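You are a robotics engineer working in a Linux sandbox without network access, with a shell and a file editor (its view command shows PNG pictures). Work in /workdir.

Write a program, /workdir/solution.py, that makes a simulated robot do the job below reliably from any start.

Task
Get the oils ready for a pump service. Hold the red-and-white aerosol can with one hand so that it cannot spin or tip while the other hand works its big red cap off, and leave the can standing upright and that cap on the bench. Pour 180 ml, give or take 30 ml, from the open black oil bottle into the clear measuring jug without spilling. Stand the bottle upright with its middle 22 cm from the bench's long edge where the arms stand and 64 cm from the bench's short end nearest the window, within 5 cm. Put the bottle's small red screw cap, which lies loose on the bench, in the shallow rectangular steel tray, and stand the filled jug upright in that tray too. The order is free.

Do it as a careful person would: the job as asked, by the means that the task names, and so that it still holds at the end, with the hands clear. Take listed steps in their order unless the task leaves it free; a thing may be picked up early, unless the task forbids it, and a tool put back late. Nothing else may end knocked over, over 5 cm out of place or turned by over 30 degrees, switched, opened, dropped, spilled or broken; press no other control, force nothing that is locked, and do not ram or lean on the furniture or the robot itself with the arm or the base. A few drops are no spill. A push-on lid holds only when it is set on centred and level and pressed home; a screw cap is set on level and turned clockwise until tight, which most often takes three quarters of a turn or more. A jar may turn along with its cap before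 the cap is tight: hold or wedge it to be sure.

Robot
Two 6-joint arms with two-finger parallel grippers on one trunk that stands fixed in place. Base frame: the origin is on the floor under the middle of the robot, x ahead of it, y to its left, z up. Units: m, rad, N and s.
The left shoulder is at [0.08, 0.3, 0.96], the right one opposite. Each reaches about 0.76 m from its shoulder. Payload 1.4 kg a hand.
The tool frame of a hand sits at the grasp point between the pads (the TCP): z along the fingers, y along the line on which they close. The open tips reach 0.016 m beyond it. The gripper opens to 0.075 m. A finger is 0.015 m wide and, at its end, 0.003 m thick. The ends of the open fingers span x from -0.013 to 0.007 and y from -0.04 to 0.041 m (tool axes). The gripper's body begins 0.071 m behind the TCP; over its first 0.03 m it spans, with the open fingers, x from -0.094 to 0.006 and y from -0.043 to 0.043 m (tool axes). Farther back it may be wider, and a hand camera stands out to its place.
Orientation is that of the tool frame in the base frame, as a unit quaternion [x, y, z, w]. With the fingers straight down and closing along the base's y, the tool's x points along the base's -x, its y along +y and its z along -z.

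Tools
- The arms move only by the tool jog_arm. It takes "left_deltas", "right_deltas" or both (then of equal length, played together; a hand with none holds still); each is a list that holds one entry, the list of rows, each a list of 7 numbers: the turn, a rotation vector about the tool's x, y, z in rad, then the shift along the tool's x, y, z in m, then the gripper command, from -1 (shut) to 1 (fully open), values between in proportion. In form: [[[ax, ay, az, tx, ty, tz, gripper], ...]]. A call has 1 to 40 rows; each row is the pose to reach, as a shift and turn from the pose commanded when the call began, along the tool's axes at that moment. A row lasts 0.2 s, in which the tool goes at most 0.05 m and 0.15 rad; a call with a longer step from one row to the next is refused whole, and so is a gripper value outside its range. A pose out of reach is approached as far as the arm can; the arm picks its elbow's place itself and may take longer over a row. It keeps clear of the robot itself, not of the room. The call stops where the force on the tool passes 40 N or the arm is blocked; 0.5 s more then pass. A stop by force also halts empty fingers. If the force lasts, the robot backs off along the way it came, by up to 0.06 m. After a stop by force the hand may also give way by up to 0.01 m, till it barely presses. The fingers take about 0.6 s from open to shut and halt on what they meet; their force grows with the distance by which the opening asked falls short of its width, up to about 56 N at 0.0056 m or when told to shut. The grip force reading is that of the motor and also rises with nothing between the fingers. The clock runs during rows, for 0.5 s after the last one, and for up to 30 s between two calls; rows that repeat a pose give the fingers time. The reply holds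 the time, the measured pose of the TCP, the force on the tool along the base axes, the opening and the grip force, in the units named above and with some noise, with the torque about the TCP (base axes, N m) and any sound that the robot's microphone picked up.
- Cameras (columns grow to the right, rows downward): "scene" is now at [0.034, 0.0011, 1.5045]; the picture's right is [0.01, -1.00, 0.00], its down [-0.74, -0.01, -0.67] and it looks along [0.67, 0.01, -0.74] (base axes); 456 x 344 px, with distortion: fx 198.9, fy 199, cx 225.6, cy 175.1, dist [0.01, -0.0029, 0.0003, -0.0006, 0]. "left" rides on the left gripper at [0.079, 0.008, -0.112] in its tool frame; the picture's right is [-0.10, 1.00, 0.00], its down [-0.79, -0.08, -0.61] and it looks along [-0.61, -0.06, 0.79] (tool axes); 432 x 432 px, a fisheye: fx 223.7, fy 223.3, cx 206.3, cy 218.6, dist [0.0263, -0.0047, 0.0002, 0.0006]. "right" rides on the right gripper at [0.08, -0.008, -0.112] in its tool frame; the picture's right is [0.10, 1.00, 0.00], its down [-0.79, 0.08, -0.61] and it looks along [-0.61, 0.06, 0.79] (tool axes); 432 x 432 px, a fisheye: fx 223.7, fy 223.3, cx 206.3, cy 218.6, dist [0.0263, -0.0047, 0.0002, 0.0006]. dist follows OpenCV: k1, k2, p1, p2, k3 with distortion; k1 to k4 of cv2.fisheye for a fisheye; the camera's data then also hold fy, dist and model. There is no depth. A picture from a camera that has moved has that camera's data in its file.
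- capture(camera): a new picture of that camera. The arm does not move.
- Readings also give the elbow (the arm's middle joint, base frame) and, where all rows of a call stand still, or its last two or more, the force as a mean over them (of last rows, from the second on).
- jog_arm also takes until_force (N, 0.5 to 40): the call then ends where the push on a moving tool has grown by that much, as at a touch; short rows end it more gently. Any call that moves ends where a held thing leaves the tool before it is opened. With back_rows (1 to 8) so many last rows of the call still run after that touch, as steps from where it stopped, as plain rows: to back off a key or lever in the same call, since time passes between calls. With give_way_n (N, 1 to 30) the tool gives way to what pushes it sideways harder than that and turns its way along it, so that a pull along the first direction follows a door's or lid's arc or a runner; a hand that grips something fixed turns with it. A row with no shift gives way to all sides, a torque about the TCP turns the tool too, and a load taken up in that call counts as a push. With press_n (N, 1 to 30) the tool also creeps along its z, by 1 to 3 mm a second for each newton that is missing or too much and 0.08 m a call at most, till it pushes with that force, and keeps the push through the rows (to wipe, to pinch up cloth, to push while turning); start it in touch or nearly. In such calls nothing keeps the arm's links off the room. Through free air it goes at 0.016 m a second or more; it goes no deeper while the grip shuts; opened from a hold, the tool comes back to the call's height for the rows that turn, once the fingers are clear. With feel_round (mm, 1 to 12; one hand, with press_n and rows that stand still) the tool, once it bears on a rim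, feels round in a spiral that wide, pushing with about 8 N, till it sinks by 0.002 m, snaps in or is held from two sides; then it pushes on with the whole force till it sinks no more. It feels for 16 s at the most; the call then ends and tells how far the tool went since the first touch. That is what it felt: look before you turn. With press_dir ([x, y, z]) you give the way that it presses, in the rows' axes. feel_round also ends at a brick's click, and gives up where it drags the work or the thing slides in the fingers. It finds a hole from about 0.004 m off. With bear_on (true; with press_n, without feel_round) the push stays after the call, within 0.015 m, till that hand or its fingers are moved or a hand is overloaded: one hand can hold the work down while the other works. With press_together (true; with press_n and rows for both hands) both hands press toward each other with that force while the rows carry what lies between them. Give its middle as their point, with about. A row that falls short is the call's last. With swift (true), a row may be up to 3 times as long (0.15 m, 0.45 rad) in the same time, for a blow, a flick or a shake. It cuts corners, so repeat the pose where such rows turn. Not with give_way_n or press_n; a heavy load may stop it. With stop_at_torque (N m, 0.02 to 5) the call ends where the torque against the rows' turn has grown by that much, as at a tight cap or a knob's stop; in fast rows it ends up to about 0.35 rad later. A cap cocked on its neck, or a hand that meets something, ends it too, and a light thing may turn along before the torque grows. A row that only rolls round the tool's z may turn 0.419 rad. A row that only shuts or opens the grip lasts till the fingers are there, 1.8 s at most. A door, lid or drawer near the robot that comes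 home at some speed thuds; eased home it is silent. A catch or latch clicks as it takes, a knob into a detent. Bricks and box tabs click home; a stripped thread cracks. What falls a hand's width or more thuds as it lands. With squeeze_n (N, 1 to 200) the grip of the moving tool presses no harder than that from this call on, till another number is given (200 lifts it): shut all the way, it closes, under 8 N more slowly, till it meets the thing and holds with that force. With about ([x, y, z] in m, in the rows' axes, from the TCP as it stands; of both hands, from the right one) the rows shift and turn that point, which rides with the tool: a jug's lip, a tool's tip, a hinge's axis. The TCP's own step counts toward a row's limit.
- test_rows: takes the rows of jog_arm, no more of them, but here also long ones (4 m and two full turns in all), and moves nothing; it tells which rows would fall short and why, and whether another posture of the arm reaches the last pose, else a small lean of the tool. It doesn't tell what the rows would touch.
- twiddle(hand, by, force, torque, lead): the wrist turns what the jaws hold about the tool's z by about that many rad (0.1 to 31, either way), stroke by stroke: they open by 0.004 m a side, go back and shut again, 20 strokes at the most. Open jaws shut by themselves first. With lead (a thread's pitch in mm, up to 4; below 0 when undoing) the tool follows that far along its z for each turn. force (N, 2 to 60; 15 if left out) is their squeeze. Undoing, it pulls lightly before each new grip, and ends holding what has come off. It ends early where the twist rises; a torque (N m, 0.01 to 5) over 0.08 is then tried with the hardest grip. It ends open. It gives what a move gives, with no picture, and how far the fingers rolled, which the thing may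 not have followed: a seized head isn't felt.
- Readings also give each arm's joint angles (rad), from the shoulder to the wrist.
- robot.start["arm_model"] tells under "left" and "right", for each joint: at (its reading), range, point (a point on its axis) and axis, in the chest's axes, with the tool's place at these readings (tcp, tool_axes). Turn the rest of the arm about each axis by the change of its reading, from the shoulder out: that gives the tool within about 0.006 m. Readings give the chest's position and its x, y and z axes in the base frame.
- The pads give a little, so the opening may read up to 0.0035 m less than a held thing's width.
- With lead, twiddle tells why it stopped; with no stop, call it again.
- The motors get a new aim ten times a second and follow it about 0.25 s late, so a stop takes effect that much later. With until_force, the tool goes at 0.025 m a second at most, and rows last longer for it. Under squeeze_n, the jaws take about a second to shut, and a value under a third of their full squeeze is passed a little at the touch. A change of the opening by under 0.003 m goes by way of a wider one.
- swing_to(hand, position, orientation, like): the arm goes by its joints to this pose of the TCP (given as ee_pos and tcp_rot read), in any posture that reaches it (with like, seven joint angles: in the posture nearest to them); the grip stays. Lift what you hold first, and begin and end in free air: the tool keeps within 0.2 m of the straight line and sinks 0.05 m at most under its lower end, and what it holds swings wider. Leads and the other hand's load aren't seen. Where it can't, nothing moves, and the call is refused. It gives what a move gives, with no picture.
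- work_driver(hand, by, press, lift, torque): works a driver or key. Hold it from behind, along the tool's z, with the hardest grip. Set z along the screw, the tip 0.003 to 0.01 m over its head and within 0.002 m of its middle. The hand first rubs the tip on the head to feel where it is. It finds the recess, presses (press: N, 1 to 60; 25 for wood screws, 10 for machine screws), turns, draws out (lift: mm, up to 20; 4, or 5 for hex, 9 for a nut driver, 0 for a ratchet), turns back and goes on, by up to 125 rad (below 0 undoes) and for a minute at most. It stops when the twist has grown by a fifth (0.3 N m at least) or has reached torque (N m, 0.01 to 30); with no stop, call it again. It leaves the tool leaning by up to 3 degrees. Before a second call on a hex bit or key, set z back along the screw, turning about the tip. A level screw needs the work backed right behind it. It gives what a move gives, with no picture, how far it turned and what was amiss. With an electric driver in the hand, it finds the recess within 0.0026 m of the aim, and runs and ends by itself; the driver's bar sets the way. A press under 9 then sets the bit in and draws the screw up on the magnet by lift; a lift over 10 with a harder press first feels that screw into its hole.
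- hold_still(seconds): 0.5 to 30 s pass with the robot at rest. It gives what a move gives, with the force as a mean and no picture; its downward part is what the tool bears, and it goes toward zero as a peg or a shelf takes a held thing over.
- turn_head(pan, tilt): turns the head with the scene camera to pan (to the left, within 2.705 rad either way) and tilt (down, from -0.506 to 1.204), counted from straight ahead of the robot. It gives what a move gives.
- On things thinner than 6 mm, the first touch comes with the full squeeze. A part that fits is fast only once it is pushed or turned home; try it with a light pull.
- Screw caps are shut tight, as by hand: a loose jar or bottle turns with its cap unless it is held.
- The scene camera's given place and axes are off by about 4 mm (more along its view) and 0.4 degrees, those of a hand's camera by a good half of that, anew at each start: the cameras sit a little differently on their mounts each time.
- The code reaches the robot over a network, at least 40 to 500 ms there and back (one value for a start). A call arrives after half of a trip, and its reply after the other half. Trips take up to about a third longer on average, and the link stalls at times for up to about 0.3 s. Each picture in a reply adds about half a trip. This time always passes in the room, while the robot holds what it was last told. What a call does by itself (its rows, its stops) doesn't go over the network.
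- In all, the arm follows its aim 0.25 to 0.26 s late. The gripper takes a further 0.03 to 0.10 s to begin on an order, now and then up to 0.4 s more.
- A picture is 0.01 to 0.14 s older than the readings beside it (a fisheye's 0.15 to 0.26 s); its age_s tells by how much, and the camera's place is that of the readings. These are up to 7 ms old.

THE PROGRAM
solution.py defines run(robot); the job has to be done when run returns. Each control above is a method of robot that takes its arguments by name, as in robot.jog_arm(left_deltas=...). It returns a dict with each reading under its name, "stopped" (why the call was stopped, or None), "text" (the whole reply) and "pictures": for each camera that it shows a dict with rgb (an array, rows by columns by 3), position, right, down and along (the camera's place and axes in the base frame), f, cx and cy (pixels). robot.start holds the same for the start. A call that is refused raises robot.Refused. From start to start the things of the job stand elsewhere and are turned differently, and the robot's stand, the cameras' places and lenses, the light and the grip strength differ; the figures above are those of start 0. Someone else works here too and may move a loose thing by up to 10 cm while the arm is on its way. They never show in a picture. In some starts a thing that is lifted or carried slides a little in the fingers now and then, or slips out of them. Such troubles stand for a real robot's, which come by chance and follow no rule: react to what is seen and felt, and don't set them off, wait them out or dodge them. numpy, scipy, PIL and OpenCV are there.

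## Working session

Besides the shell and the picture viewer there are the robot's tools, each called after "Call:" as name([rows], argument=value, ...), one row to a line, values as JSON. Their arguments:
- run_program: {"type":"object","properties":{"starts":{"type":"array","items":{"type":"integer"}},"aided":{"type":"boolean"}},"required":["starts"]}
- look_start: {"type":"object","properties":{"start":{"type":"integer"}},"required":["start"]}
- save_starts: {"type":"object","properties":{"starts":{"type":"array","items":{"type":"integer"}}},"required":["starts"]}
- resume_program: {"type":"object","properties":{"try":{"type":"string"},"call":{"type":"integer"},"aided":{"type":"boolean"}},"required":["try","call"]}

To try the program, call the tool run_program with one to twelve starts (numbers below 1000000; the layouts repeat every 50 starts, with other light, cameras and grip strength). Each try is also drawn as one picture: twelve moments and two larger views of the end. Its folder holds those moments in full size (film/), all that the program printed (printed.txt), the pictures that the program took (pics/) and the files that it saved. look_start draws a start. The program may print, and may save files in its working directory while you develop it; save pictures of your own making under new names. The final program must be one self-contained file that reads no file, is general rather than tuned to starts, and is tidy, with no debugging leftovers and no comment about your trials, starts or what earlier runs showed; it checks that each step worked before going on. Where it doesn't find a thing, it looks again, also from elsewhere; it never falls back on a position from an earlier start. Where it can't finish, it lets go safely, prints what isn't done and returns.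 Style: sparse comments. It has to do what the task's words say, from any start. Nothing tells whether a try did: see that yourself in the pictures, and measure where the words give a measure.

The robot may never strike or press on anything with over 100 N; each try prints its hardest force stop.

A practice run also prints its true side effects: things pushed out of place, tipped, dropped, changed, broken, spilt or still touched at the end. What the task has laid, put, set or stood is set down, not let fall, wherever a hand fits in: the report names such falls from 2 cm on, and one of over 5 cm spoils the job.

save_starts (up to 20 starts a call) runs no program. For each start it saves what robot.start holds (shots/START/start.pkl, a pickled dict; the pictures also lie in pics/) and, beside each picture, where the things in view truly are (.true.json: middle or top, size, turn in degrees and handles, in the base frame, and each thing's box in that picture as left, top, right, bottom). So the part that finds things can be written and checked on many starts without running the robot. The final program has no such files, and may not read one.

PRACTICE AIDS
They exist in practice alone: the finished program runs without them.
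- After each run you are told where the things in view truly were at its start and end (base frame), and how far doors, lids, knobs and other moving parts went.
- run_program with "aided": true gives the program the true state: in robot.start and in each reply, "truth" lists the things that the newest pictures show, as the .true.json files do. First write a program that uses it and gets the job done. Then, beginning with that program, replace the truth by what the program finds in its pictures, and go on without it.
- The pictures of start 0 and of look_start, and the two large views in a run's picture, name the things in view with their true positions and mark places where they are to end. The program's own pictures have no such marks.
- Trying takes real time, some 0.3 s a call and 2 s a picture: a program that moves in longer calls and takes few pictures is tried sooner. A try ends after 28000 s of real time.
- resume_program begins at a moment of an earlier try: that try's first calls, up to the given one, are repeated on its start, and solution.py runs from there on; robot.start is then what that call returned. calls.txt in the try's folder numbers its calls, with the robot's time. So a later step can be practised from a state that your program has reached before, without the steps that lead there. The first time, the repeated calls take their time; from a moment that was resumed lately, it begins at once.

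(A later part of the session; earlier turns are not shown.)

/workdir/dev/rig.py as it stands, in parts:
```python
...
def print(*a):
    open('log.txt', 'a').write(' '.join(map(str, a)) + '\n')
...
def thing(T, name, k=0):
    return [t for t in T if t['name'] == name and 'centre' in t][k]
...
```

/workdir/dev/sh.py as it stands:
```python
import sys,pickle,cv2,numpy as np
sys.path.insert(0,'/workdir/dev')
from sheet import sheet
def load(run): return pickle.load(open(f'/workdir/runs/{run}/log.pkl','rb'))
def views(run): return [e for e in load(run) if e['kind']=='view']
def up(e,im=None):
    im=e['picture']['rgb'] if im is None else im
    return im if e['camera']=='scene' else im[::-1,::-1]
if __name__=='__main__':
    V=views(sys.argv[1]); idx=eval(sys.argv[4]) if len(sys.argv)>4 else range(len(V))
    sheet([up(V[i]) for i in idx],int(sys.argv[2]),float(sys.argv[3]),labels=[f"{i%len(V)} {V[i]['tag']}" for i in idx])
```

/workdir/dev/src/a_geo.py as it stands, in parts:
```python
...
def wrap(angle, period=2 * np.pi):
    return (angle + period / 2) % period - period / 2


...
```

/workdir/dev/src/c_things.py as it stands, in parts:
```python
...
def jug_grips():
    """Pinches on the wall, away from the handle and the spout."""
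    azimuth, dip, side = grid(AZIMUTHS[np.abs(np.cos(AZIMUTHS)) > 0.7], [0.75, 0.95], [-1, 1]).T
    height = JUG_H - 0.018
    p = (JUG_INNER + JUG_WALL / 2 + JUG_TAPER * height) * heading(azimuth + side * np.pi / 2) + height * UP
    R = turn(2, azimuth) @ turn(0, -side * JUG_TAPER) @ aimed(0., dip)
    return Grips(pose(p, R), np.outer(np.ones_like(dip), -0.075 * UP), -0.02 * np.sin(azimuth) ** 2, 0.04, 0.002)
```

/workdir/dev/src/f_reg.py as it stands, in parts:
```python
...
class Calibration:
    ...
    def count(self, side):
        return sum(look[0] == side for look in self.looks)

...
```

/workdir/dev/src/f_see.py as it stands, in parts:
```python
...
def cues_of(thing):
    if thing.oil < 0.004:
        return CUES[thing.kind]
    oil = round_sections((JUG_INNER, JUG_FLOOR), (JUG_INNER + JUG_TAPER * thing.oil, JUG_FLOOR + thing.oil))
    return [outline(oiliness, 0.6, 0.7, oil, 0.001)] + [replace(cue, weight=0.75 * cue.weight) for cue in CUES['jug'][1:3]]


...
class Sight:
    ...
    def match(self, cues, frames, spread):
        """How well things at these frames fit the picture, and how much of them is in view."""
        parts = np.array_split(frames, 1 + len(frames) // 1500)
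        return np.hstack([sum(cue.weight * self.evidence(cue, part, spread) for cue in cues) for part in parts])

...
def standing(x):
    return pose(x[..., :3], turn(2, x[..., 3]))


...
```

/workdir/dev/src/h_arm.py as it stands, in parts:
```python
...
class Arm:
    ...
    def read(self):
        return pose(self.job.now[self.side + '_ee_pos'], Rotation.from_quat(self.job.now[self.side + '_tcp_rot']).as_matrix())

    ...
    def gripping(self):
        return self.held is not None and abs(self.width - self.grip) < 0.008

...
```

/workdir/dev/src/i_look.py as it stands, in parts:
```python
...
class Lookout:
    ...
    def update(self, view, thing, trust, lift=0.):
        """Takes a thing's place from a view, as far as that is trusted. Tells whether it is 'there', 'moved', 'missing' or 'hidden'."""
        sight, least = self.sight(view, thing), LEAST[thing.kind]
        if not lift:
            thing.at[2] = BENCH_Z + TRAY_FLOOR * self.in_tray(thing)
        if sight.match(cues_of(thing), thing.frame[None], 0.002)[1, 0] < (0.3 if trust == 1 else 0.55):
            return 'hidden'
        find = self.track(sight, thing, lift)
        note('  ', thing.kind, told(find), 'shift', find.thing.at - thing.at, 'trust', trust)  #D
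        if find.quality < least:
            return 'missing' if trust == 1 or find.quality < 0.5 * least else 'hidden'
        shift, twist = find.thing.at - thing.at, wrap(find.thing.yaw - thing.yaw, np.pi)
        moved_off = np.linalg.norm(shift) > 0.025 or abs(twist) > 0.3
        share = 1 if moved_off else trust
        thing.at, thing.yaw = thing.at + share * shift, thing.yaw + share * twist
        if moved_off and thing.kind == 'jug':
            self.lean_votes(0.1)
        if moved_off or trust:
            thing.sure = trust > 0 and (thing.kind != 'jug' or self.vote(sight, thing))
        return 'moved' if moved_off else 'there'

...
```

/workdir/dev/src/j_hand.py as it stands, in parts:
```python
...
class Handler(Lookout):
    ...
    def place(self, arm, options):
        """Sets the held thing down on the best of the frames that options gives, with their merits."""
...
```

```bash
cd /workdir && cat dev/src/f_see.py dev/src/g_gauge.py dev/src/d_plan.py
```

```text
# ---------------------------------------------------------------- recognising things by their outlines

def logs(view):
    return np.moveaxis(np.log(view.rgb + 8), -1, 0)


def redness(view):
    r, g, b = logs(view)
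    return np.clip((r - g - 0.6 * np.abs(g - b) - 0.15) / 0.6, 0, 1)


def darkness(view):
    return np.clip((5.2 - np.log(view.rgb.max(-1) + 8)) / 1.3, 0, 1)


def brightness(view):
    return np.log(view.rgb.mean(-1) + 8)


def against_clutter(view, image, floor, share):
    """The fine detail of an image, and a scale that grows where there is much of it."""
    detail = image - masked_blur(image, view.free, 4)
    return detail, np.sqrt(floor ** 2 + share * blur(detail ** 2, 5))


def sheen(view):
    return np.divide(*against_clutter(view, brightness(view), 0.04, 4))


def pinkness(view):
    r, g, b = logs(view)
    return np.divide(*against_clutter(view, r - g - 0.5 * (g - b), 0.015, 2))


def greenness(view):
    """The green tint that is left once the picture's colour cast is taken out."""
    r, g, b = logs(view)
    green, terms = g - (r + b) / 2, np.stack([np.ones_like(g), r - b, (r - b) ** 2, g], -1)
    use = lit = (view.free > 0) & (g > 4) & (g < 5.4)
    for _ in range(3):
        tint = np.clip(green - terms @ np.linalg.lstsq(terms[use], green[use], rcond=None)[0], -0.06, 0.06)
        use = lit & (np.abs(tint) < 0.03)
    return tint / against_clutter(view, blur(tint, 1), 0.01, 3)[1]


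def oiliness(view):
    r, g, b = logs(view)
    amber = 0.3 * r + 0.7 * g - b
    return np.clip((amber - np.median(amber[view.free > 0]) - 0.04) / 0.25, 0, 1)


@dataclass
class Cue:
    """Short pieces of line on a thing along which a channel of the picture steps (an outline) or stands out (a stripe)."""
    channel: object
    contrast: float
    weight: float
    points: np.ndarray
    steps: np.ndarray
    breadth: np.ndarray
    faces: np.ndarray = None
    either_way: bool = False


def pieces(starts, edges, step=0.012):
    counts = np.ceil(np.linalg.norm(edges, axis=1) / step).astype(int)
    k = np.repeat(np.arange(len(edges)), counts)
    part = np.concatenate([np.arange(n) + 0.5 for n in counts])
    steps = edges[k] / counts[k, None]
    return k, starts[k] + part[:, None] * steps, steps


def outline(channel, contrast, weight, sections, breadth=1e-6, joined=()):
    """The outline of a solid made of stacked sections: its edges between a face toward the eye and one away.

    Where an end (0 the lower, -1 the upper) is joined to more of the thing, only its near side shows.
    """
    rings = np.array([section(*s) for s in sections])
    along, up = np.roll(rings, -1, 1) - rings, np.diff(rings, axis=0)
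    sides = np.cross(along[:-1] + along[1:], up + np.roll(up, -1, 1))
    sides /= np.linalg.norm(sides, axis=-1, keepdims=True)
    faces = np.concatenate([0 * sides[:1] - UP, sides, 0 * sides[:1] + UP])
    outward = (faces[:-1] + faces[1:]) / 2
    for end in joined:
        outward[end], faces[end] = faces[end], 0
    starts, edges, outward, one, other = (np.concatenate(parts).reshape(-1, 3) for parts in (
        (rings, rings[:-1]), (along, up), (outward, sides), (faces[:-1], sides), (faces[1:], np.roll(sides, 1, 1))))
    k, points, steps = pieces(starts, edges)
    return Cue(channel, contrast, weight, points, steps, breadth * outward[k], np.array([one[k], other[k]]))


def stripe(channel, contrast, weight, curves, outward=0., upward=0.):
    curves = np.asarray(curves)
    _, points, steps = pieces(curves[:, :-1].reshape(-1, 3), np.diff(curves, axis=1).reshape(-1, 3))
    return Cue(channel, contrast, weight, points, steps, outward * heading(bearing(points)) + upward * UP)


def loop(*shape):
    ring = section(*shape)
    return [np.vstack([ring, ring[:1]])]


def round_sections(*radii_and_heights):
    return [(0, 0, r, z) for r, z in radii_and_heights]


def cap_cue(weight, foot, joined=()):
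    return outline(redness, 1, weight, round_sections((0.0325, foot), (0.0325, foot + 0.042), (0.029, foot + BIG_CAP_H)), joined=joined)


def band_cue(weight):
    return outline(redness, 1, weight, round_sections((CAN_R, 0.004), (CAN_R, 0.016)), joined=(0, -1))


MARKS = [(JUG_INNER + JUG_TAPER * z) * heading(np.linspace(-1.65, -1.35, 5)) + z * UP for z in (0.038, 0.068, 0.096, 0.122)]
JUG_TURN_CUES = [stripe(pinkness, 0.8, 0.7, MARKS, upward=0.002), stripe(greenness, 0.7, 0.3, [[(0.093, 0, 0.04), (0.091, 0, 0.125)]], outward=0.004)]
CUES = {
    'can': [cap_cue(0.65, BIG_CAP_FOOT, [0]), band_cue(0.35)],
    'open can': [band_cue(0.6),
                 replace(outline(brightness, 0.3, 0.4, round_sections((CAN_R, 0.02), (CAN_R, 0.128), (0.028, 0.14), (0.016, 0.149))), either_way=True)],
    'big cap': [cap_cue(1, 0)],
    'small cap': [outline(redness, 1, 1, round_sections((0.0196, 0), (0.0196, 0.0195), (0.018, 0.022)))],
    'bottle': [outline(darkness, 0.7, 1, [(0.037, 0.006, 0.019, 0), (0.0393, 0.008, 0.019, 0.006), (0.0393, 0.008, 0.019, 0.1525), (0.027, 0.005, 0.019, 0.167),
                                          (0.0075, 0.002, 0.019, 0.186), (0, 0, 0.0165, 0.198), (0, 0, 0.0165, 0.2115)])],
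    'jug': [stripe(sheen, 0.6, 0.35, loop(0, 0, 0.044, 0.003, 40), outward=0.004),
            outline(greenness, 0.7, 0.26, round_sections((0.049, 0), (0.06, JUG_H))),
            stripe(sheen, 0.5, 0.14, loop(0, 0, 0.058, JUG_H, 48)),
            stripe(brightness, 0.06, 0.15, loop(0, 0, 0.044, 0.003, 40), outward=0.004),
            outline(sheen, -0.5, 0.1, round_sections((0.045, 0.01), (0.055, 0.14)))],
    'tray': [stripe(brightness, -0.25, 0.7, loop(TRAY_X - 0.007, TRAY_Y - 0.007, 0.008, 0.011), upward=0.009),
             stripe(brightness, 0.2, 0.3, loop(TRAY_X - 0.007, TRAY_Y - 0.007, 0.008, TRAY_H))],
}


def cues_of(thing):
    if thing.oil < 0.004:
        return CUES[thing.kind]
    oil = round_sections((JUG_INNER, JUG_FLOOR), (JUG_INNER + JUG_TAPER * thing.oil, JUG_FLOOR + thing.oil))
    return [outline(oiliness, 0.6, 0.7, oil, 0.001)] + [replace(cue, weight=0.75 * cue.weight) for cue in CUES['jug'][1:3]]


YAWS = {'bottle': AZIMUTHS[:24:4], 'tray': AZIMUTHS[:24:2]}
JUG_TURNS = np.arange(96) * np.pi / 48
PITCH = {'can': 0.01, 'open can': 0.008, 'big cap': 0.01, 'small cap': 0.008, 'bottle': 0.014, 'jug': 0.004, 'tray': 0.008}


@dataclass
class Find:
    thing: Thing
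    score: float
    share: float

    @property
    def quality(self):
        return self.score / max(self.share, 0.4)


class Sight:
    """A view with the parts left out that other things may cover."""

    def __init__(self, view, covers=()):
        self.view, self.free, self.maps = view, view.without(covers), {}

    def channel(self, function, sigma):
        if (function, sigma) not in self.maps:
            image = masked_blur(function(self.view).astype(np.float32), self.free, sigma)
            self.maps[function, sigma] = np.where(self.free > 0, image, np.nan)
        return self.maps[function, sigma]

    def evidence(self, cue, frames, spread):
        """For each frame, the share of the cue that is borne out, and the share that is in view."""
        view, local = self.view, (np.linalg.inv(frames) @ self.view.T).astype(np.float32)
        eyes = local[:, :3, 3]
        chosen = np.ones((len(frames), len(cue.points)), bool)
        if cue.faces is not None:
            chosen = np.not_equal(*(eyes @ face.T > (face * cue.points).sum(1) for face in cue.faces))
        i, k = np.nonzero(chosen)
        ray = cue.points.astype(np.float32)[k] - eyes[i]
        across = np.cross(cue.steps.astype(np.float32)[k], ray)
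        size, distance = np.sqrt(dot(across, across)) + 1e-12, np.sqrt(dot(ray, ray))
        pixels = max(1., round(2 * spread * view.f[0] / np.linalg.norm(eyes, axis=1).mean()) / 2)
        lean = dot(across, cue.breadth.astype(np.float32)[k]) / size
        reach = np.abs(lean) + distance * (pixels * (1 if cue.faces is not None else 2) / view.f[0])
        across *= (np.copysign(reach, lean) / size)[:, None]
        ray, across = (np.einsum('nj,nji->ni', v, local[i, :3, :3]) for v in (ray, across))
        image = self.channel(cue.channel, 0.7 * pixels)
        inner, outer = (sample(image, view.lens(ray + sign * across)) for sign in (-1, 1))
        response = inner - outer if cue.faces is not None else sample(image, view.lens(ray)) - (inner + outer) / 2
        response = np.abs(response) if cue.either_way else response
        length, seen = size / distance ** 2, np.isfinite(response)
        total = np.bincount(i, length, len(frames)) + 1e-9
        return np.array([np.bincount(i[seen], share, len(frames)) / total for share in (length[seen] * np.tanh(response[seen] / cue.contrast), length[seen])])

    def match(self, cues, frames, spread):
        """How well things at these frames fit the picture, and how much of them is in view."""
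        parts = np.array_split(frames, 1 + len(frames) // 1500)
        return np.hstack([sum(cue.weight * self.evidence(cue, part, spread) for cue in cues) for part in parts])

    def refine(self, thing, spread=0.004, lift=0.):
        """The best fit near a thing's place; lift is how far its height may be off."""
        cues, start = cues_of(thing), np.r_[thing.at, thing.yaw]

        def merit(x, sharp):
            return self.match(cues, standing(x), sharp)[0] - 0.004 * ((x[:, 2] - start[2]) / (lift + 1e-6)) ** 2

        x = climb(merit, start, [spread, spread, lift, 25 * spread * (thing.kind in YAWS)], spread)
        return Find(replace(thing, at=x[:3], yaw=x[3]), *self.match(cues, standing(x[None]), 0.001)[:, 0])

    def search(self, thing, places, count=3):
        """The best fits of a thing among places on the bench, best first."""
        yaws, spread, finds = YAWS.get(thing.kind, [thing.yaw]), 0.6 * PITCH[thing.kind], []
        trials = np.c_[np.repeat(places, len(yaws), 0), np.tile(yaws, len(places))]
        score = self.match(cues_of(thing)[:3 if thing.kind == 'jug' else 1], standing(trials), spread)[0]
        for _ in range(count):
            x = trials[score.argmax()]
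            score[np.linalg.norm(trials[:, :3] - x[:3], axis=1) < 0.025] = -1
            finds.append(self.refine(replace(thing, at=x[:3], yaw=x[3]), spread))
        return sorted(finds, key=lambda find: -find.score)

    def jug_turn(self, at):
        """How well the jug's marks and handle fit each of the turns it may have."""
        score = self.match(JUG_TURN_CUES, pose(at, turn(2, JUG_TURNS)), 0.002)[0]
        return score - np.median(score)


def climb(merit, start, sigma, spread):
    """Cross-entropy search, which sharpens the pictures as it closes in."""
    rng, x, scatter = np.random.default_rng(0), np.array(start, float), np.diag(np.square(sigma))
    for sharp in np.geomspace(spread, 0.0007, 8).tolist() + [0.0007] * 3:
        trials = rng.multivariate_normal(x, scatter, 100)
        best = trials[np.argsort(-merit(trials, sharp))[:12]]
        scatter, x = 0.25 * scatter + 0.75 * (best - x).T @ (best - x) / 12, best.mean(0)
    return x


def standing(x):
    return pose(x[..., :3], turn(2, x[..., 3]))


def border(view, lines, inward):
    """How much brighter the picture is just inside each line than just outside it."""
    grey = blur(brightness(view), 0.5)
    inner, outer = (sample(grey, view.project(lines + sign * inward)) for sign in (1, -1))
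    seen = view.inside(lines + inward) & view.inside(lines - inward)
    return np.array([np.median(step[ok]) if ok.sum() > 10 else 0. for step, ok in zip(inner - outer, seen)])


def first_border(places, steps, least):
    strong = np.flatnonzero(steps > least)
    if not len(strong):
        raise Trouble("the bench's edges were not found")
    weights = np.maximum(steps - 0.5 * steps[strong[0]:strong[0] + 20].max(), 0) * (np.abs(np.arange(len(steps)) - strong[0]) < 25)
    return places @ weights / weights.sum()


def bench_edge(view):
    """The x of the bench's long edge next to the robot."""
    xs = np.arange(0.6, 0.2, -0.001)
    return first_border(xs, border(view, grid(xs, np.arange(-0.6, 0.3, 0.01), [BENCH_Z]).reshape(len(xs), -1, 3), np.array([0.004, 0, 0])), 0.25)


def bench_end(view, edge):
    """The y of the bench's short end on the right, where the window is."""
    ys = np.arange(-0.55, -1.05, -0.001)
    lines = grid(ys, edge + np.arange(0.02, 0.5, 0.01), [BENCH_Z]).reshape(len(ys), -1, 3)[..., [1, 0, 2]]
    return first_border(ys, border(view, lines, np.array([0, 0.006, 0])), 0.1)


# ---------------------------------------------------------------- the oil's level

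def millilitres(depth):
    low, high = JUG_INNER, JUG_INNER + JUG_TAPER * depth
    return 1e6 * np.pi * depth * (low * low + low * high + high * high) / 3


def oil_depth(view, at, most):
    """The height of the amber band on the jug's near wall, looked for up to a given depth."""
    step = 0.00025
    heights = np.arange(-0.016, most + 0.016, step)[:, None, None]
    around = heading(bearing(view.eye - at) + np.linspace(-0.75, 0.75, 41))
    wall = view.project(at + (JUG_INNER + JUG_TAPER * heights) * around + (JUG_FLOOR + heights) * UP)
    r, g, b = (sample(np.ascontiguousarray(channel), wall) for channel in logs(view))

    def rise(image):
        slope = np.gradient(cv2.GaussianBlur(image, (1, 0), 0, sigmaY=4), step, axis=0)
        return np.sort(slope, axis=1)[:, 6:-6].mean(1)

    heights, up, down = heights.ravel(), rise(g - b), -rise(r - b + 2 * (r - g))
    foot = np.argmax(up * (np.abs(heights) < 0.009))
    top = np.argmax(down * (heights > heights[foot]) * (heights < heights[foot] + most))
    note('gauge', heights[foot] * 1e3, heights[top] * 1e3, up[foot], down[top])  #D
    return heights[top] - heights[foot] if up[foot] > 25 and down[top] > 25 else 0.

# ---------------------------------------------------------------- planning

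class Space:
    """What an arm has to keep clear of."""

    def __init__(self, things, other_arm=None):
        self.things, self.other_arm = things, other_arm

    def gap(self, centres, radii):
        gaps = [(thing.gap(centres) - radii).min(-1) for thing in self.things] + [np.ones(centres.shape[:-2])]
        if self.other_arm is not None:
            points, sizes = self.other_arm
            for group in (sizes == 0, sizes > 0):
                distance, nearest = cKDTree(points[group]).query(centres, distance_upper_bound=0.15)
                gaps.append((distance - np.r_[sizes[group], 0][nearest] - radii).min(-1) - 0.008)
        return np.min(gaps, 0)

    def rate(self, side, paths, hand, enough=0.04):
        """For each path of tool poses: its clearance, with a little added for joints far from their ends."""
        q = ik(side, paths)
        free = slack(q).min(-1)
        score = np.full(len(paths), -1.)
        for part in np.array_split(np.flatnonzero(free > 0.04), 1 + q.size // 3000):
            if len(part):
                gap = self.gap(*arm_balls(side, q[part], hand)).min(-1)
                score[part] = np.minimum(gap, enough) + 0.04 * (np.minimum(free[part], 0.3) - 0.3)
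        return score

    def route(self, side, start, goal, hand, level, margin=0.035):
        """Tool poses from start to goal, straight if level is set, else by the joints."""
        def leg(a, b):
            if level:
                return line(a, b)
            qa, qb = ik(side, a), ik(side, b)
            n = int(max(np.abs(qb - qa).sum() / 0.13, np.abs(qb - qa)[:3].max() / 0.06)) + 1
            return fk(side, qa + np.outer(np.arange(1, n + 1) / n, qb - qa))

        def room(poses):
            q = ik(side, poses)
            centres, radii = arm_balls(side, q, hand)
            gap = np.minimum(self.gap(centres, radii), (centres[..., 2] - radii).min(-1) - BENCH_Z)
            return np.where(slack(q) > -0.03, gap, -1)

        def detours():
            yield []
            for z in np.arange(0.84, 1.26, 0.04):
                yield [moved(T, (z - T[2, 3]) * UP) for T in (start, goal) if T[2, 3] < z - 0.01]
            rng, whole = np.random.default_rng(0), offset(start, goal)
            for spread in np.linspace(0.3, 1.3, 150):
                yield [moved(nudged(start, whole * (t + spread * rng.uniform(-0.3, 0.3))), spread * rng.uniform([-0.15, -0.15, 0], [0.12, 0.15, 0.3])) for t in (0, 1)]

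        ends = np.array([start, goal])
        at_ends, best = room(ends), (-1, None)
        for vias in detours():
            if vias and (room(np.array(vias)) < 0).any():
                continue
            stops = [start, *vias, goal]
            legs = [leg(a, b) for a, b in zip(stops, stops[1:])]
            path = np.concatenate(legs)
            away = np.linalg.norm(path[:, None, :3, 3] - ends[:, :3, 3], axis=-1)
            short = (room(path) - np.minimum((at_ends - 0.003 + 0.2 * away).min(-1), margin)).min()
            if short > best[0]:
                best = short, legs
            if short >= 0:
                break
        if best[0] < -0.4 * margin:
            raise Cramped('no free way for the arm')
        return best[1]
```

```bash
cd /workdir && ls runs | tail -5; grep -v '   ~' runs/013_start2/log.txt | grep -E "bottle|closed|TROUBLE|==|place|STOP|cpu" | cut -c1-150 | head -70
```

```text
012_start61
012_start62
012_start63
013_start0
013_start2
candidates bottle 0.52/1.00<-7 -6 1 4d> 0.52/1.00<-7 -6 1 4d> 0.52/1.00<-8 -6 1 4d> 0.20/1.00<-110 16 1 14d>
   bottle 0.58/1.00<-2 -6 1 0d> shift [5.6 0.2 0.0] trust 0.5
   bottle 0.52/0.68<-1 -9 1 -6d> shift [3.2 -3.3 0.0] trust 0.5
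   bottle 0.48/0.86<-0 -4 1 0d> shift [2.8 4.0 0.0] trust 0.5
   bottle 0.52/0.78<2 -4 1 -0d> shift [3.6 1.8 0.0] trust 0.5
   bottle 0.47/1.00<1 -5 1 -1d> shift [1.2 -0.4 0.0] trust 0.5
   bottle 0.49/1.00<0 -6 1 -1d> shift [-0.6 -1.4 0.0] trust 0.5
== uncap
   bottle 0.41/0.56<0 -4 1 2d> shift [0.1 1.4 0.0] trust 0.5
   bottle 0.51/0.75<1 -4 1 -1d> shift [0.4 1.0 0.0] trust 0.5
   bottle 0.52/1.00<2 -5 1 3d> shift [0.9 -0.7 0.0] trust 0
   bottle 0.51/0.75<0 -5 1 -1d> shift [-0.2 -0.1 0.0] trust 0.5
   bottle 0.43/0.57<1 -8 1 -1d> shift [0.5 -3.0 0.0] trust 0.5
   bottle 0.53/0.73<1 -4 1 -1d> shift [0.4 2.0 0.0] trust 0.5
   bottle 0.52/1.00<2 -5 1 3d> shift [0.7 -0.4 0.0] trust 0
TROUBLE the can is not where it was seen (attempt uncap pick)
== fill_jug
   bottle 0.51/0.76<0 -5 1 -1d> shift [-0.6 0.1 0.0] trust 0.5
grip bottle 0.011 None
grip bottle 0.04 (right 81)
   bottle 0.38/1.00<4 -5 1 1d> shift [3.2 0.3 0.0] trust 1
   bottle 0.37/0.63<-2 -4 0 3d> shift [-5.8 0.7 -0.2] trust 1
   bottle 0.34/0.65<4 -6 0 1d> shift [5.7 -2.3 0.0] trust 1
closed bottle 0.0354
view 36 right pick.close (bottle [-4.6 8.2 -2.5] tilt 1)
place bottle 0.03751 [566.8 -54.1 780.0]
view 37 right place.review (bottle [-4.9 8.6 -3.1] tilt 1)
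view 38 scene place.review (bottle [-4.9 8.6 -3.1] tilt 1)
view 39 right turn_bottle.place (bottle [-6.9 6.4 -0.7] tilt 0)
view 40 right turn_bottle.place
grip bottle 0.037 (right 4)
   bottle 0.44/1.00<5 -5 1 -2d> shift [1.7 1.9 0.0] trust 1
   bottle 0.41/1.00<27 2 -7 6d> shift [21.9 7.6 -7.8] trust 1
   bottle 0.39/0.87<6 -6 -9 -2d> shift [-21.7 -8.0 -1.5] trust 1
closed bottle 0.0571
view 45 right pick.close (bottle [-4.8 6.0 8.3] tilt 1)
view 46 left line_up.review (bottle [-4.9 5.8 8.1] tilt 1)
view 47 scene line_up.review (bottle [-4.9 5.7 8.2] tilt 1)
view 48 left pour.line_up (bottle [-3.4 6.1 6.6] tilt 1)
view 49 left fill.gauge (bottle [-9.5 21.9 -3.5] tilt 76)
view 50 left fill.gauge (bottle [-9.3 21.6 -4.2] tilt 77)
view 51 left fill.gauge (bottle [-9.3 21.9 -5.1] tilt 80)
view 52 left fill.gauge (bottle [-8.6 22.5 -5.8] tilt 82)
view 53 left fill.gauge (bottle [-8.9 21.7 -6.3] tilt 84)
view 54 left fill.gauge (bottle [-8.7 21.9 -5.6] tilt 86)
view 55 left fill.gauge (bottle [-9.0 21.8 -7.0] tilt 87)
view 56 left fill.gauge (bottle [-8.9 22.0 -6.8] tilt 88)
view 57 left fill.gauge (bottle [-9.1 22.2 -7.7] tilt 89)
view 58 left fill.gauge (bottle [-8.9 22.1 -7.6] tilt 90)
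view 59 left fill.gauge (bottle [-8.7 22.3 -8.5] tilt 91)
view 60 left fill.gauge (bottle [-9.1 22.6 -7.8] tilt 93)
view 61 left fill.gauge (bottle [-9.4 22.5 -8.2] tilt 93)
view 62 left fill.gauge (bottle [-9.3 21.7 -8.4] tilt 94)
view 63 left fill.gauge (bottle [-9.1 22.3 -8.3] tilt 94)
view 64 left fill.gauge (bottle [-9.3 21.8 -8.3] tilt 95)
view 65 left fill.gauge (bottle [-9.2 21.7 -8.5] tilt 96)
view 66 left fill.gauge (bottle [-9.0 21.5 -9.0] tilt 96)
view 67 left fill.gauge (bottle [-9.5 22.1 -8.3] tilt 96)
view 68 left fill.gauge (bottle [-8.9 21.8 -8.2] tilt 96)
view 69 left fill.gauge (bottle [-9.1 22.1 -8.1] tilt 95)
view 70 left fill.gauge (bottle [-9.0 21.9 -8.1] tilt 95)
view 71 left pour.gauge (bottle [-7.9 19.2 -2.7] tilt 74)
view 72 left fill.gauge (bottle [-8.9 21.9 -7.5] tilt 93)
view 73 left fill.gauge (bottle [-8.5 21.2 -8.6] tilt 94)
view 74 left fill.gauge (bottle [-9.2 22.1 -8.7] tilt 95)
view 75 left fill.gauge (bottle [-8.6 21.5 -8.4] tilt 95)
view 76 left pour.gauge (bottle [-8.0 19.5 -2.6] tilt 74)
view 77 left fill.gauge (bottle [-9.5 22.1 -7.4] tilt 93)
view 78 left fill.gauge (bottle [-9.3 22.1 -8.1] tilt 94)
view 79 left fill.gauge (bottle [-9.1 21.8 -9.1] tilt 95)
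```

```bash
cd /workdir && export OMP_NUM_THREADS=1 OPENBLAS_NUM_THREADS=1; cat dev/ov.py dev/lib.py; grep -v '   ~' runs/013_start2/log.txt | grep -E "^view (3[0-9]|4[0-5]) " | cut -c1-80
```

```text
exec(open('/workdir/dev/lib.py').read())
def overlay(e,which='both',v=None):
    v=v or mk(e); im=cv2.resize(np.clip(v.rgb*(0.6+0.4*v.free[...,None]),0,255).astype('u1'),None,fx=2,fy=2,interpolation=cv2.INTER_CUBIC)
    sets=[]
    if which!='truth': sets+=[(k,Thing(kind,at,yaw).frame,(0,255,255)) for k,(kind,at,yaw,*_) in e['things'].items() if not any(a['held']==kind for a in e['arms'].values())]
    if which!='things': sets+=[(k,Thing(k,np.r_[t[:2],t[2]-{'can':.081,'big cap':.023,'small cap':.011,'bottle':.111,'jug':.0725,'tray':.011}[k]],t[3]).frame,(0,255,0)) for k,t in e['truth'].items() if k in CUES and k!='can']
    for k,T,col in sets:
        eye=np.linalg.inv(T)@np.r_[v.eye,1]
        for c in CUES[e['things'][k][0] if k in e['things'] and e['things'][k][0] in CUES else k]:
            m=np.ones(len(c.points),bool) if c.faces is None else np.not_equal(*((f*(eye[:3]-c.points)).sum(1)>0 for f in c.faces))
            P=apply(T,c.points[m]); P=P[(P-v.eye)@v.T[:3,2]>0]
            for u in v.project(P): cv2.circle(im,tuple(int(round(2*x+.5)) for x in u),1,col,-1)
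    return up(e,im)
if __name__=='__main__':
    V=views(sys.argv[1]); idx=eval(sys.argv[4]); which=sys.argv[5] if len(sys.argv)>5 else 'both'
    sheet([overlay(V[i],which) for i in idx],int(sys.argv[2]),float(sys.argv[3])/2,labels=[f"{i%len(V)} {V[i]['tag']}" for i in idx])
import sys,glob,time; sys.path.insert(0,'/workdir/dev')
from sh import *
for f in sorted(glob.glob('/workdir/dev/src/[a-i]_*.py')): exec(compile(open(f).read(),f,'exec'))
np.set_printoptions(precision=1,suppress=True,linewidth=200)
def note(*a): pass
def mk(e,T=None):
    v=View(e['picture']); v.T=e['T'] if T is None else T; solids=[]; v.covers=[]
    for s,a in e['arms'].items():
        if s==e['camera']:
            tool=pose(e['now'][s+'_ee_pos'],Rotation.from_quat(e['now'][s+'_tcp_rot']).as_matrix())
            solids+=[apply(v.T@np.linalg.inv(v.read)@tool,part) for part in hand_solids(a['width'])]
        else: v.covers+=arm_solids(s,a['q'],a['width'])
    v.free=v.without(solids)
    return v
def rq(now,side):
    raw,m=now[side+'_joint angles'],-1 if side=='left' else 1
    return np.array([m*raw[0],raw[1],raw[3],raw[4],m*(raw[5]-np.pi/2),m*raw[6]])

def sight(v,at,others=()):
    d=np.linalg.norm(at+.05*UP-v.eye)
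    return Sight(v,[c for c in v.covers+[apply(t.frame,skin(t.kind)) for t in others] if np.linalg.norm(c.mean(0)-v.eye)<d])
def survey(V):
    v=mk(V[3]); v.rgb=np.mean([V[i]['picture']['rgb'] for i in (1,2,3)],0).astype('f4'); return v
RUNS=sorted(p.split('/')[-1] for p in glob.glob('/workdir/runs/01[02]_*'))
def err(f,t):
    per={'jug':2*np.pi,'bottle':np.pi,'tray':np.pi}.get(f.thing.kind)
    return '%.2f/%.2f [%4.0f%4.0f%s]'%(f.quality,f.share,*(1e3*(f.thing.at[:2]-t[:2])),'%4.0f°'%np.degrees(wrap(f.thing.yaw-t[3],per)) if per else '')
def crop(v,p,half,size=400,marks=(),gain=1):
    z=(p-v.eye)/np.linalg.norm(p-v.eye); x=np.cross(z,UP); x/=np.linalg.norm(x); y=np.cross(z,x)
    g=np.linspace(-half,half,size); im=np.clip(gain*sample(v.rgb,v.project(p+g[None,:,None]*x+g[:,None,None]*y),cv2.INTER_CUBIC),0,255).astype('u1')
    for cues,T,col in marks:
        e=np.linalg.inv(T)@np.r_[v.eye,1]
        for c in cues:
            k=np.ones(len(c.points),bool) if c.faces is None else np.not_equal(*((f*(e[:3]-c.points)).sum(1)>0 for f in c.faces))
            r=apply(T,c.points[k])-v.eye; r=r/(r@z)[:,None]*np.linalg.norm(p-v.eye)
            for a,b in zip(r@x,r@y): cv2.circle(im,(int(round((a+half)/2/half*(size-1))),int(round((b+half)/2/half*(size-1)))),1,col,-1)
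    return im
view 30 right reach.confirm
view 31 right seen.review
view 32 right reach.review
view 33 scene reach.review
view 34 right reach.confirm
view 35 right reach.confirm
view 36 right pick.close (bottle [-4.6 8.2 -2.5] tilt 1)
view 37 right place.review (bottle [-4.9 8.6 -3.1] tilt 1)
view 38 scene place.review (bottle [-4.9 8.6 -3.1] tilt 1)
view 39 right turn_bottle.place (bottle [-6.9 6.4 -0.7] tilt 0)
view 40 right turn_bottle.place
view 41 right reach.review
view 42 scene reach.review
view 43 right reach.confirm
view 44 right reach.confirm
view 45 right pick.close (bottle [-4.8 6.0 8.3] tilt 1)
```

```bash
cd /workdir && export OMP_NUM_THREADS=1 OPENBLAS_NUM_THREADS=1; python dev/ov.py 013_start2 3 1.2 "[32,34,35,41,43,44]" truth
```

```text
(no output)
```

View /workdir/v/a.png

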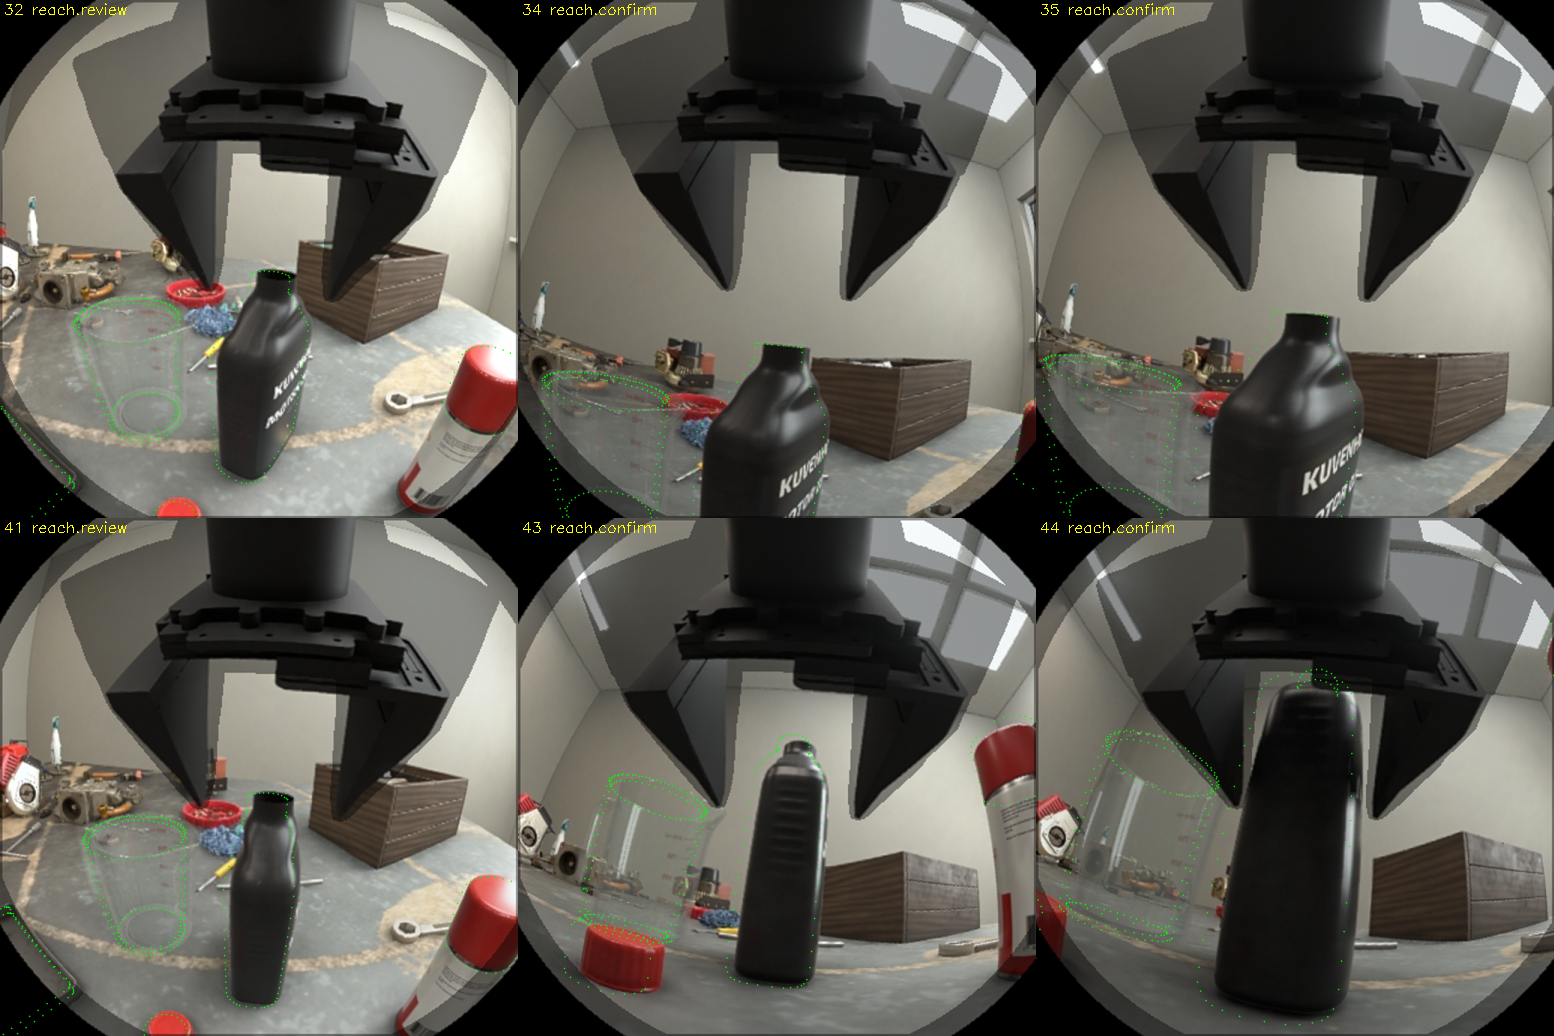

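```bash
cd /workdir && python - <<'E'
import re
def sub(f,a,b):
    p='dev/src/'+f; s=open(p).read(); assert s.count(a)==1,(f,a,s.count(a)); open(p,'w').write(s.replace(a,b))
sub('f_see.py','''        """The best fit near a thing's place; lift is how far its height may be off."""
        cues, start = cues_of(thing), np.r_[thing.at, thing.yaw]

        def merit(x, sharp):
            return self.match(cues, standing(x), sharp)[0] - 0.004 * ((x[:, 2] - start[2]) / (lift + 1e-6)) ** 2
''','''        """The best fit near a thing's place. With lift, the error that the camera's place may have, it is drawn to that place."""
        cues, start = cues_of(thing), np.r_[thing.at, thing.yaw]
        pull = 0.004 / np.square(lift * np.array([1.2, 1.2, 1, 7])) if lift else np.zeros(4)

        def merit(x, sharp):
            return self.match(cues, standing(x), sharp)[0] - np.square(x - start) @ pull
''')
sub('i_look.py','''abs(twist) > 0.3
        share = 1 if moved_off else trust
''','''abs(twist) > 0.4
        share = 1 if moved_off or trust == 1 else trust * min((find.quality - least) / 0.2, 1)
''')
sub('c_things.py','0.04, 0.002)','0.04, 0.005, 0.0035)')
sub('h_arm.py','abs(self.width - self.grip) < 0.008','abs(self.width - self.grip) < min(0.008, 0.6 * self.width)')
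E
cat > dev/sub.py <<'E'
def sub(f,a,b):
    p='/workdir/dev/src/'+f; s=open(p).read(); assert s.count(a)==1,(f,a,s.count(a)); open(p,'w').write(s.replace(a,b))
E
cat > dev/lg.sh <<'E'
#!/bin/bash
# key lines of a run's log
grep -v '   ~' /workdir/runs/$1/log.txt | grep -E "${2:-^==|TROUBLE|STOP|HEARD|CRASH|NOT FOUND|^closed|^place|^review .|^cap seen|^meet|register failed|^cpu|^edges|Error}" | cut -c1-${3:-170}
E
chmod +x dev/lg.sh; dev/build.sh; grep -n "w 0.00" runs/013_start0/log.txt | head -8 | cut -c1-170
```

```text
588:   ~ l jaws.wait 507.2 [545.0 58.3 904.5] e [1.9 0.7 2.5 0.1 -0.8 -0.1] F (-1.9 0.6 2.3) w 0.0053  
590:   ~ l close.slide 509.1 [540.9 60.5 909.6] e [6.2 -1.7 4.3 -0.4 -2.0 0.0] F (7.9 -2.2 -1.7) w 0.0053  
591:   ~ l close.slide 510.2 [540.1 60.9 926.8] e [7.0 -2.1 7.2 -0.5 -2.5 -0.0] F (-6.6 1.5 -6.2) w 0.0053  
592:   ~ l settle.wait 511.2 [544.6 58.9 929.4] e [2.5 -0.1 4.5 -0.3 -1.1 0.0] F (-5.3 1.4 -6.4) w 0.0053  
593:   ~ l settle.wait 512.4 [548.3 59.3 933.1] e [-1.2 -0.5 0.9 0.1 -0.0 0.0] F (-7.5 1.4 -7.2) w 0.0053  
596:   ~ l travel.follow 517.6 [529.9 156.2 1004.5] e [-17.2 89.4 -58.6 -0.5 0.8 50.6] F (-0.6 0.4 -4.3) w 0.0053  
597:   ~ l travel.follow 522.4 [516.1 244.8 954.7] e [-3.5 0.8 -8.8 0.1 1.6 0.1] F (-0.1 -0.5 -1) w 0.0053  
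598:   ~ l settle.wait 523.3 [513.1 246.7 945.1] e [-0.5 -1.0 0.9 -0.1 0.5 -0.3] F (-1.5 0.3 -3) w 0.0053  
```

Call:
run_program(starts=[0,1], aided=true)

```text
start 0: the program ran to its end; ended at 541 s after 310 calls; force stops 0; side effects: none; picture: runs/014_start0/film.png
truly, at the start (base frame, m): penetrating oil can middle [0.531, -0.37, 0.861], turned 138.0 degrees; motor oil bottle middle [0.481, -0.17, 0.891], turned 24.0 degrees; measuring jug middle [0.608, 0.08, 0.852], turned 90.0 degrees; front strip of the bench top [0.515, -0.09, 0.78], turned -90.0 degrees; lid middle [0.5, -0.03, 0.791], turned -90.0 degrees; steel parts tray middle [0.517, 0.316, 0.791], turned -131.0 degrees; steel parts tray top [0.517, 0.316, 0.782], turned -131.0 degrees; lid middle [0.531, -0.37, 0.933], turned 138.0 degrees; short T-spanner middle [0.744, 0.46, 0.786], turned 18.0 degrees; clutch rotor middle [0.625, 0.625, 0.84], turned to -0.0 degrees (shut 0.0, open 360.0); 24 mm spanner middle [0.68, -0.422, 0.787], turned -88.0 degrees; stripped engine middle [0.651, 0.647, 0.844], turned -90.0 degrees; primer bulb middle [0.595, 0.688, 0.873], slid to -0.0 (shut 0.0, open 0.006)
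truly, at the end (base frame, m): penetrating oil can middle [0.53, -0.368, 0.861], turned 138.0 degrees; motor oil bottle middle [0.607, -0.176, 0.891], turned 1.0 degrees; measuring jug middle [0.502, 0.311, 0.854], turned 75.0 degrees; front strip of the bench top [0.515, -0.09, 0.78], turned -90.0 degrees; lid middle [0.557, 0.352, 0.792], turned -67.0 degrees; steel parts tray middle [0.517, 0.316, 0.791], turned -131.0 degrees; steel parts tray top [0.517, 0.316, 0.782], turned -131.0 degrees
truly, parts that move: clutch rotor turns from 0 (shut) to 360 (open) degrees: -0 at the start, -0 to -0 on the way, -0 at the end; primer bulb slides from 0 (shut) to 6 (open) mm: -0 at the start, -0 to -0 on the way, -0 at the end; clutch drum turns from 0 (shut) to 360 (open) degrees: 0 at the start, 0 to 0 on the way, 0 at the end; choke lever turns from 0 (shut) to 60 (open) degrees: 0 at the start, 0 to 0 on the way, 0 at the end; clutch rotor turns from 0 (shut) to 360 (open) degrees: -0 at the start, -0 to -0 on the way, -0 at the end; clutch rotor turns from 0 (shut) to 360 (open) degrees: 0 at the start, 0 to 0 on the way, 0 at the end
The jug holds about 175 ml.

start 1: the program ran to its end; ended at 1467 s after 528 calls; force stops 0; side effects: oil bottle/cap on the floor; picture: runs/014_start1/film.png
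truly, at the start (base frame, m): penetrating oil can middle [0.42, -0.121, 0.861], turned 93.0 degrees; motor oil bottle middle [0.639, -0.086, 0.891], turned -80.0 degrees; measuring jug middle [0.465, 0.159, 0.852], turned 0.0 degrees; front strip of the bench top [0.465, -0.04, 0.78], turned -90.0 degrees; lid middle [0.45, 0.02, 0.791], turned -90.0 degrees; steel parts tray middle [0.479, 0.344, 0.791], turned 69.0 degrees; steel parts tray top [0.479, 0.344, 0.782], turned 69.0 degrees; lid middle [0.42, -0.121, 0.933], turned 93.0 degrees; 24 mm spanner middle [0.63, -0.372, 0.787], turned -88.0 degrees; short T-spanner middle [0.694, 0.51, 0.786], turned 18.0 degrees; loose clutch middle [0.796, 0.321, 0.785], turned -90.0 degrees; clutch rotor middle [0.575, 0.675, 0.84], turned to -0.0 degrees (shut 0.0, open 360.0); stripped engine middle [0.601, 0.697, 0.844], turned -90.0 degrees
truly, at the end (base frame, m): penetrating oil can middle [0.419, -0.118, 0.861], turned 91.0 degrees; motor oil bottle middle [0.565, -0.136, 0.891], turned -120.0 degrees; measuring jug middle [0.526, 0.095, 0.852], turned 0.0 degrees; front strip of the bench top [0.465, -0.04, 0.78], turned -90.0 degrees; steel parts tray middle [0.479, 0.344, 0.791], turned 69.0 degrees; steel parts tray top [0.479, 0.344, 0.782], turned 69.0 degrees; primer bulb middle [0.545, 0.738, 0.873], slid to -0.0 (shut 0.0, open 0.006)
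truly, parts that move: clutch rotor turns from 0 (shut) to 360 (open) degrees: -0 at the start, -0 to -0 on the way, -0 at the end; primer bulb slides from 0 (shut) to 6 (open) mm: -0 at the start, -0 to -0 on the way, -0 at the end; clutch drum turns from 0 (shut) to 360 (open) degrees: 0 at the start, 0 to 0 on the way, 0 at the end
Not done: pouring the oil.
Not done: putting the small cap in the tray.
Not done: standing the jug in the tray.
Not seen standing in its place at the end: the small cap.
The jug holds about 0 ml.
```

```bash
cd /workdir; dev/lg.sh 014_start0; echo ------; dev/lg.sh 014_start1 | head -70
```

```text
edges [-1.6 4.8]
== uncap
closed can 0.0649
meet 0.026 [380.0 40.0 870.0] 0.3
cap seen 0.4865 1 [-7.6 -6.7 1.3]
cap seen 0.4269 1 [2.2 3.6 -0.3]
closed big cap 0.0651
HEARD pop
place open can 0.04 [528.6 -367.0 780.0]
place big cap 0.01976 [448.4 73.0 780.0]
== fill_jug
closed bottle 0.0562
review jug:moved
== stand_bottle
place bottle 0.04 [608.4 -175.2 780.0]
== stow_cap
closed small cap 0.0382
place small cap 0.01445 [546.3 361.6 782.0]
== stow_jug
closed jug 0.0062
place jug 0.0173 [490.7 298.5 782.0]
review small cap:missing
cpu 65.99
------
edges [-1.3 -7.8]
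== uncap
closed can 0.0652
meet 0.03185 [380.0 -80.0 870.0] 0.15
cap seen 0.3718 1 [2.8 6.5 -12.4]
cap seen 0.3814 1 [-8.1 -26.2 -2.0]
closed big cap 0.0647
HEARD pop
place open can 0.03722 [414.7 -121.6 780.0]
place big cap 0.02155 [608.7 258.4 780.0]
== fill_jug
closed bottle 0.0335
place bottle 0.03866 [628.0 -97.8 780.0]
closed bottle 0.058
register failed
register failed
review jug:moved
register failed
review small cap:missing
register failed
review small cap:missing
NOT FOUND small cap
review small cap:missing
register failed
review small cap:missing
NOT FOUND small cap
review small cap:missing
TROUBLE the jug is not where it was seen (attempt fill_jug pour line_up)
== fill_jug
register failed
review small cap:missing
NOT FOUND small cap
review small cap:missing
register failed
review small cap:missing
NOT FOUND small cap
register failed
review small cap:missing
register failed
review small cap:missing
NOT FOUND small cap
review small cap:missing
register failed
review small cap:missing
NOT FOUND small cap
review small cap:missing
TROUBLE the jug is not where it was seen (attempt fill_jug pour line_up)
== fill_jug
register failed
review small cap:missing
NOT FOUND small cap
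register failed
review small cap:missing
register failed
review small cap:missing
NOT FOUND small cap
register failed
review small cap:missing
register failed
review small cap:missing
NOT FOUND small cap
register failed
review small cap:missing
register failed
review small cap:missing
NOT FOUND small cap
register failed
review small cap:missing
TROUBLE the jug is not where it was seen (attempt fill_jug pour line_up)
== fill_jug
```

```bash
cd /workdir && export OMP_NUM_THREADS=1 OPENBLAS_NUM_THREADS=1; cat > dev/hist.py <<'E'
# when did the things truly move?
exec(open('/workdir/dev/lib.py').read())
V=views(sys.argv[1]); last={}
for i,e in enumerate(V):
    held=[a['held'] for a in e['arms'].values()]
    for k,t in e['seen'].items():
        if k in last and (np.linalg.norm(t[:3]-last[k][1][:3])>.002 or abs(wrap(t[3]-last[k][1][3]))>.06) and k not in held and not(k=='can' and 'open can' in held) and not (k=='big cap' and 'can' in held):
            print(k,'views',last[k][0],'->',i,e['tag'],'clock',e['clock'],np.round(1e3*last[k][1][:3]),'->',np.round(1e3*t[:3]),'dyaw %.0f'%np.degrees(wrap(t[3]-last[k][1][3])),'tilt',t[4])
        last[k]=(i,t)
print({k:v[0] for k,v in last.items()},len(V))
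E
python dev/hist.py 014_start1; python dev/hist.py 014_start0
```

```text
big cap views 27 -> 28 uncap.place clock 229.7 [618. 263. 805.] -> [618. 262. 803.] dyaw 0 tilt 0.0
jug views 44 -> 45 pour.line_up clock 349.6 [453. 159. 852.] -> [501.  84. 852.] dyaw 0 tilt 0.0
jug views 145 -> 146 pick.close clock 1207.8 [501.  84. 852.] -> [514.  95. 852.] dyaw 0 tilt 0.0
small cap views 155 -> 156 seen.review clock 1313.1 [ 410. -240.  791.] -> [   14. -1923.    20.] dyaw 11 tilt 90.0
{'can': 173, 'bottle': 173, 'jug': 173, 'small cap': 172, 'tray': 173, 'big cap': 173} 174
big cap views 27 -> 28 uncap.place clock 244.1 [450.  80. 805.] -> [450.  80. 803.] dyaw 0 tilt 0.0
jug views 33 -> 34 line_up.review clock 293.6 [608.  68. 852.] -> [668.  93. 852.] dyaw -2 tilt 0.0
small cap views 78 -> 79 stow.place clock 442.7 [556. 352. 794.] -> [556. 352. 792.] dyaw 0 tilt 0.0
{'can': 93, 'bottle': 93, 'jug': 93, 'small cap': 93, 'tray': 93, 'big cap': 93} 94
```

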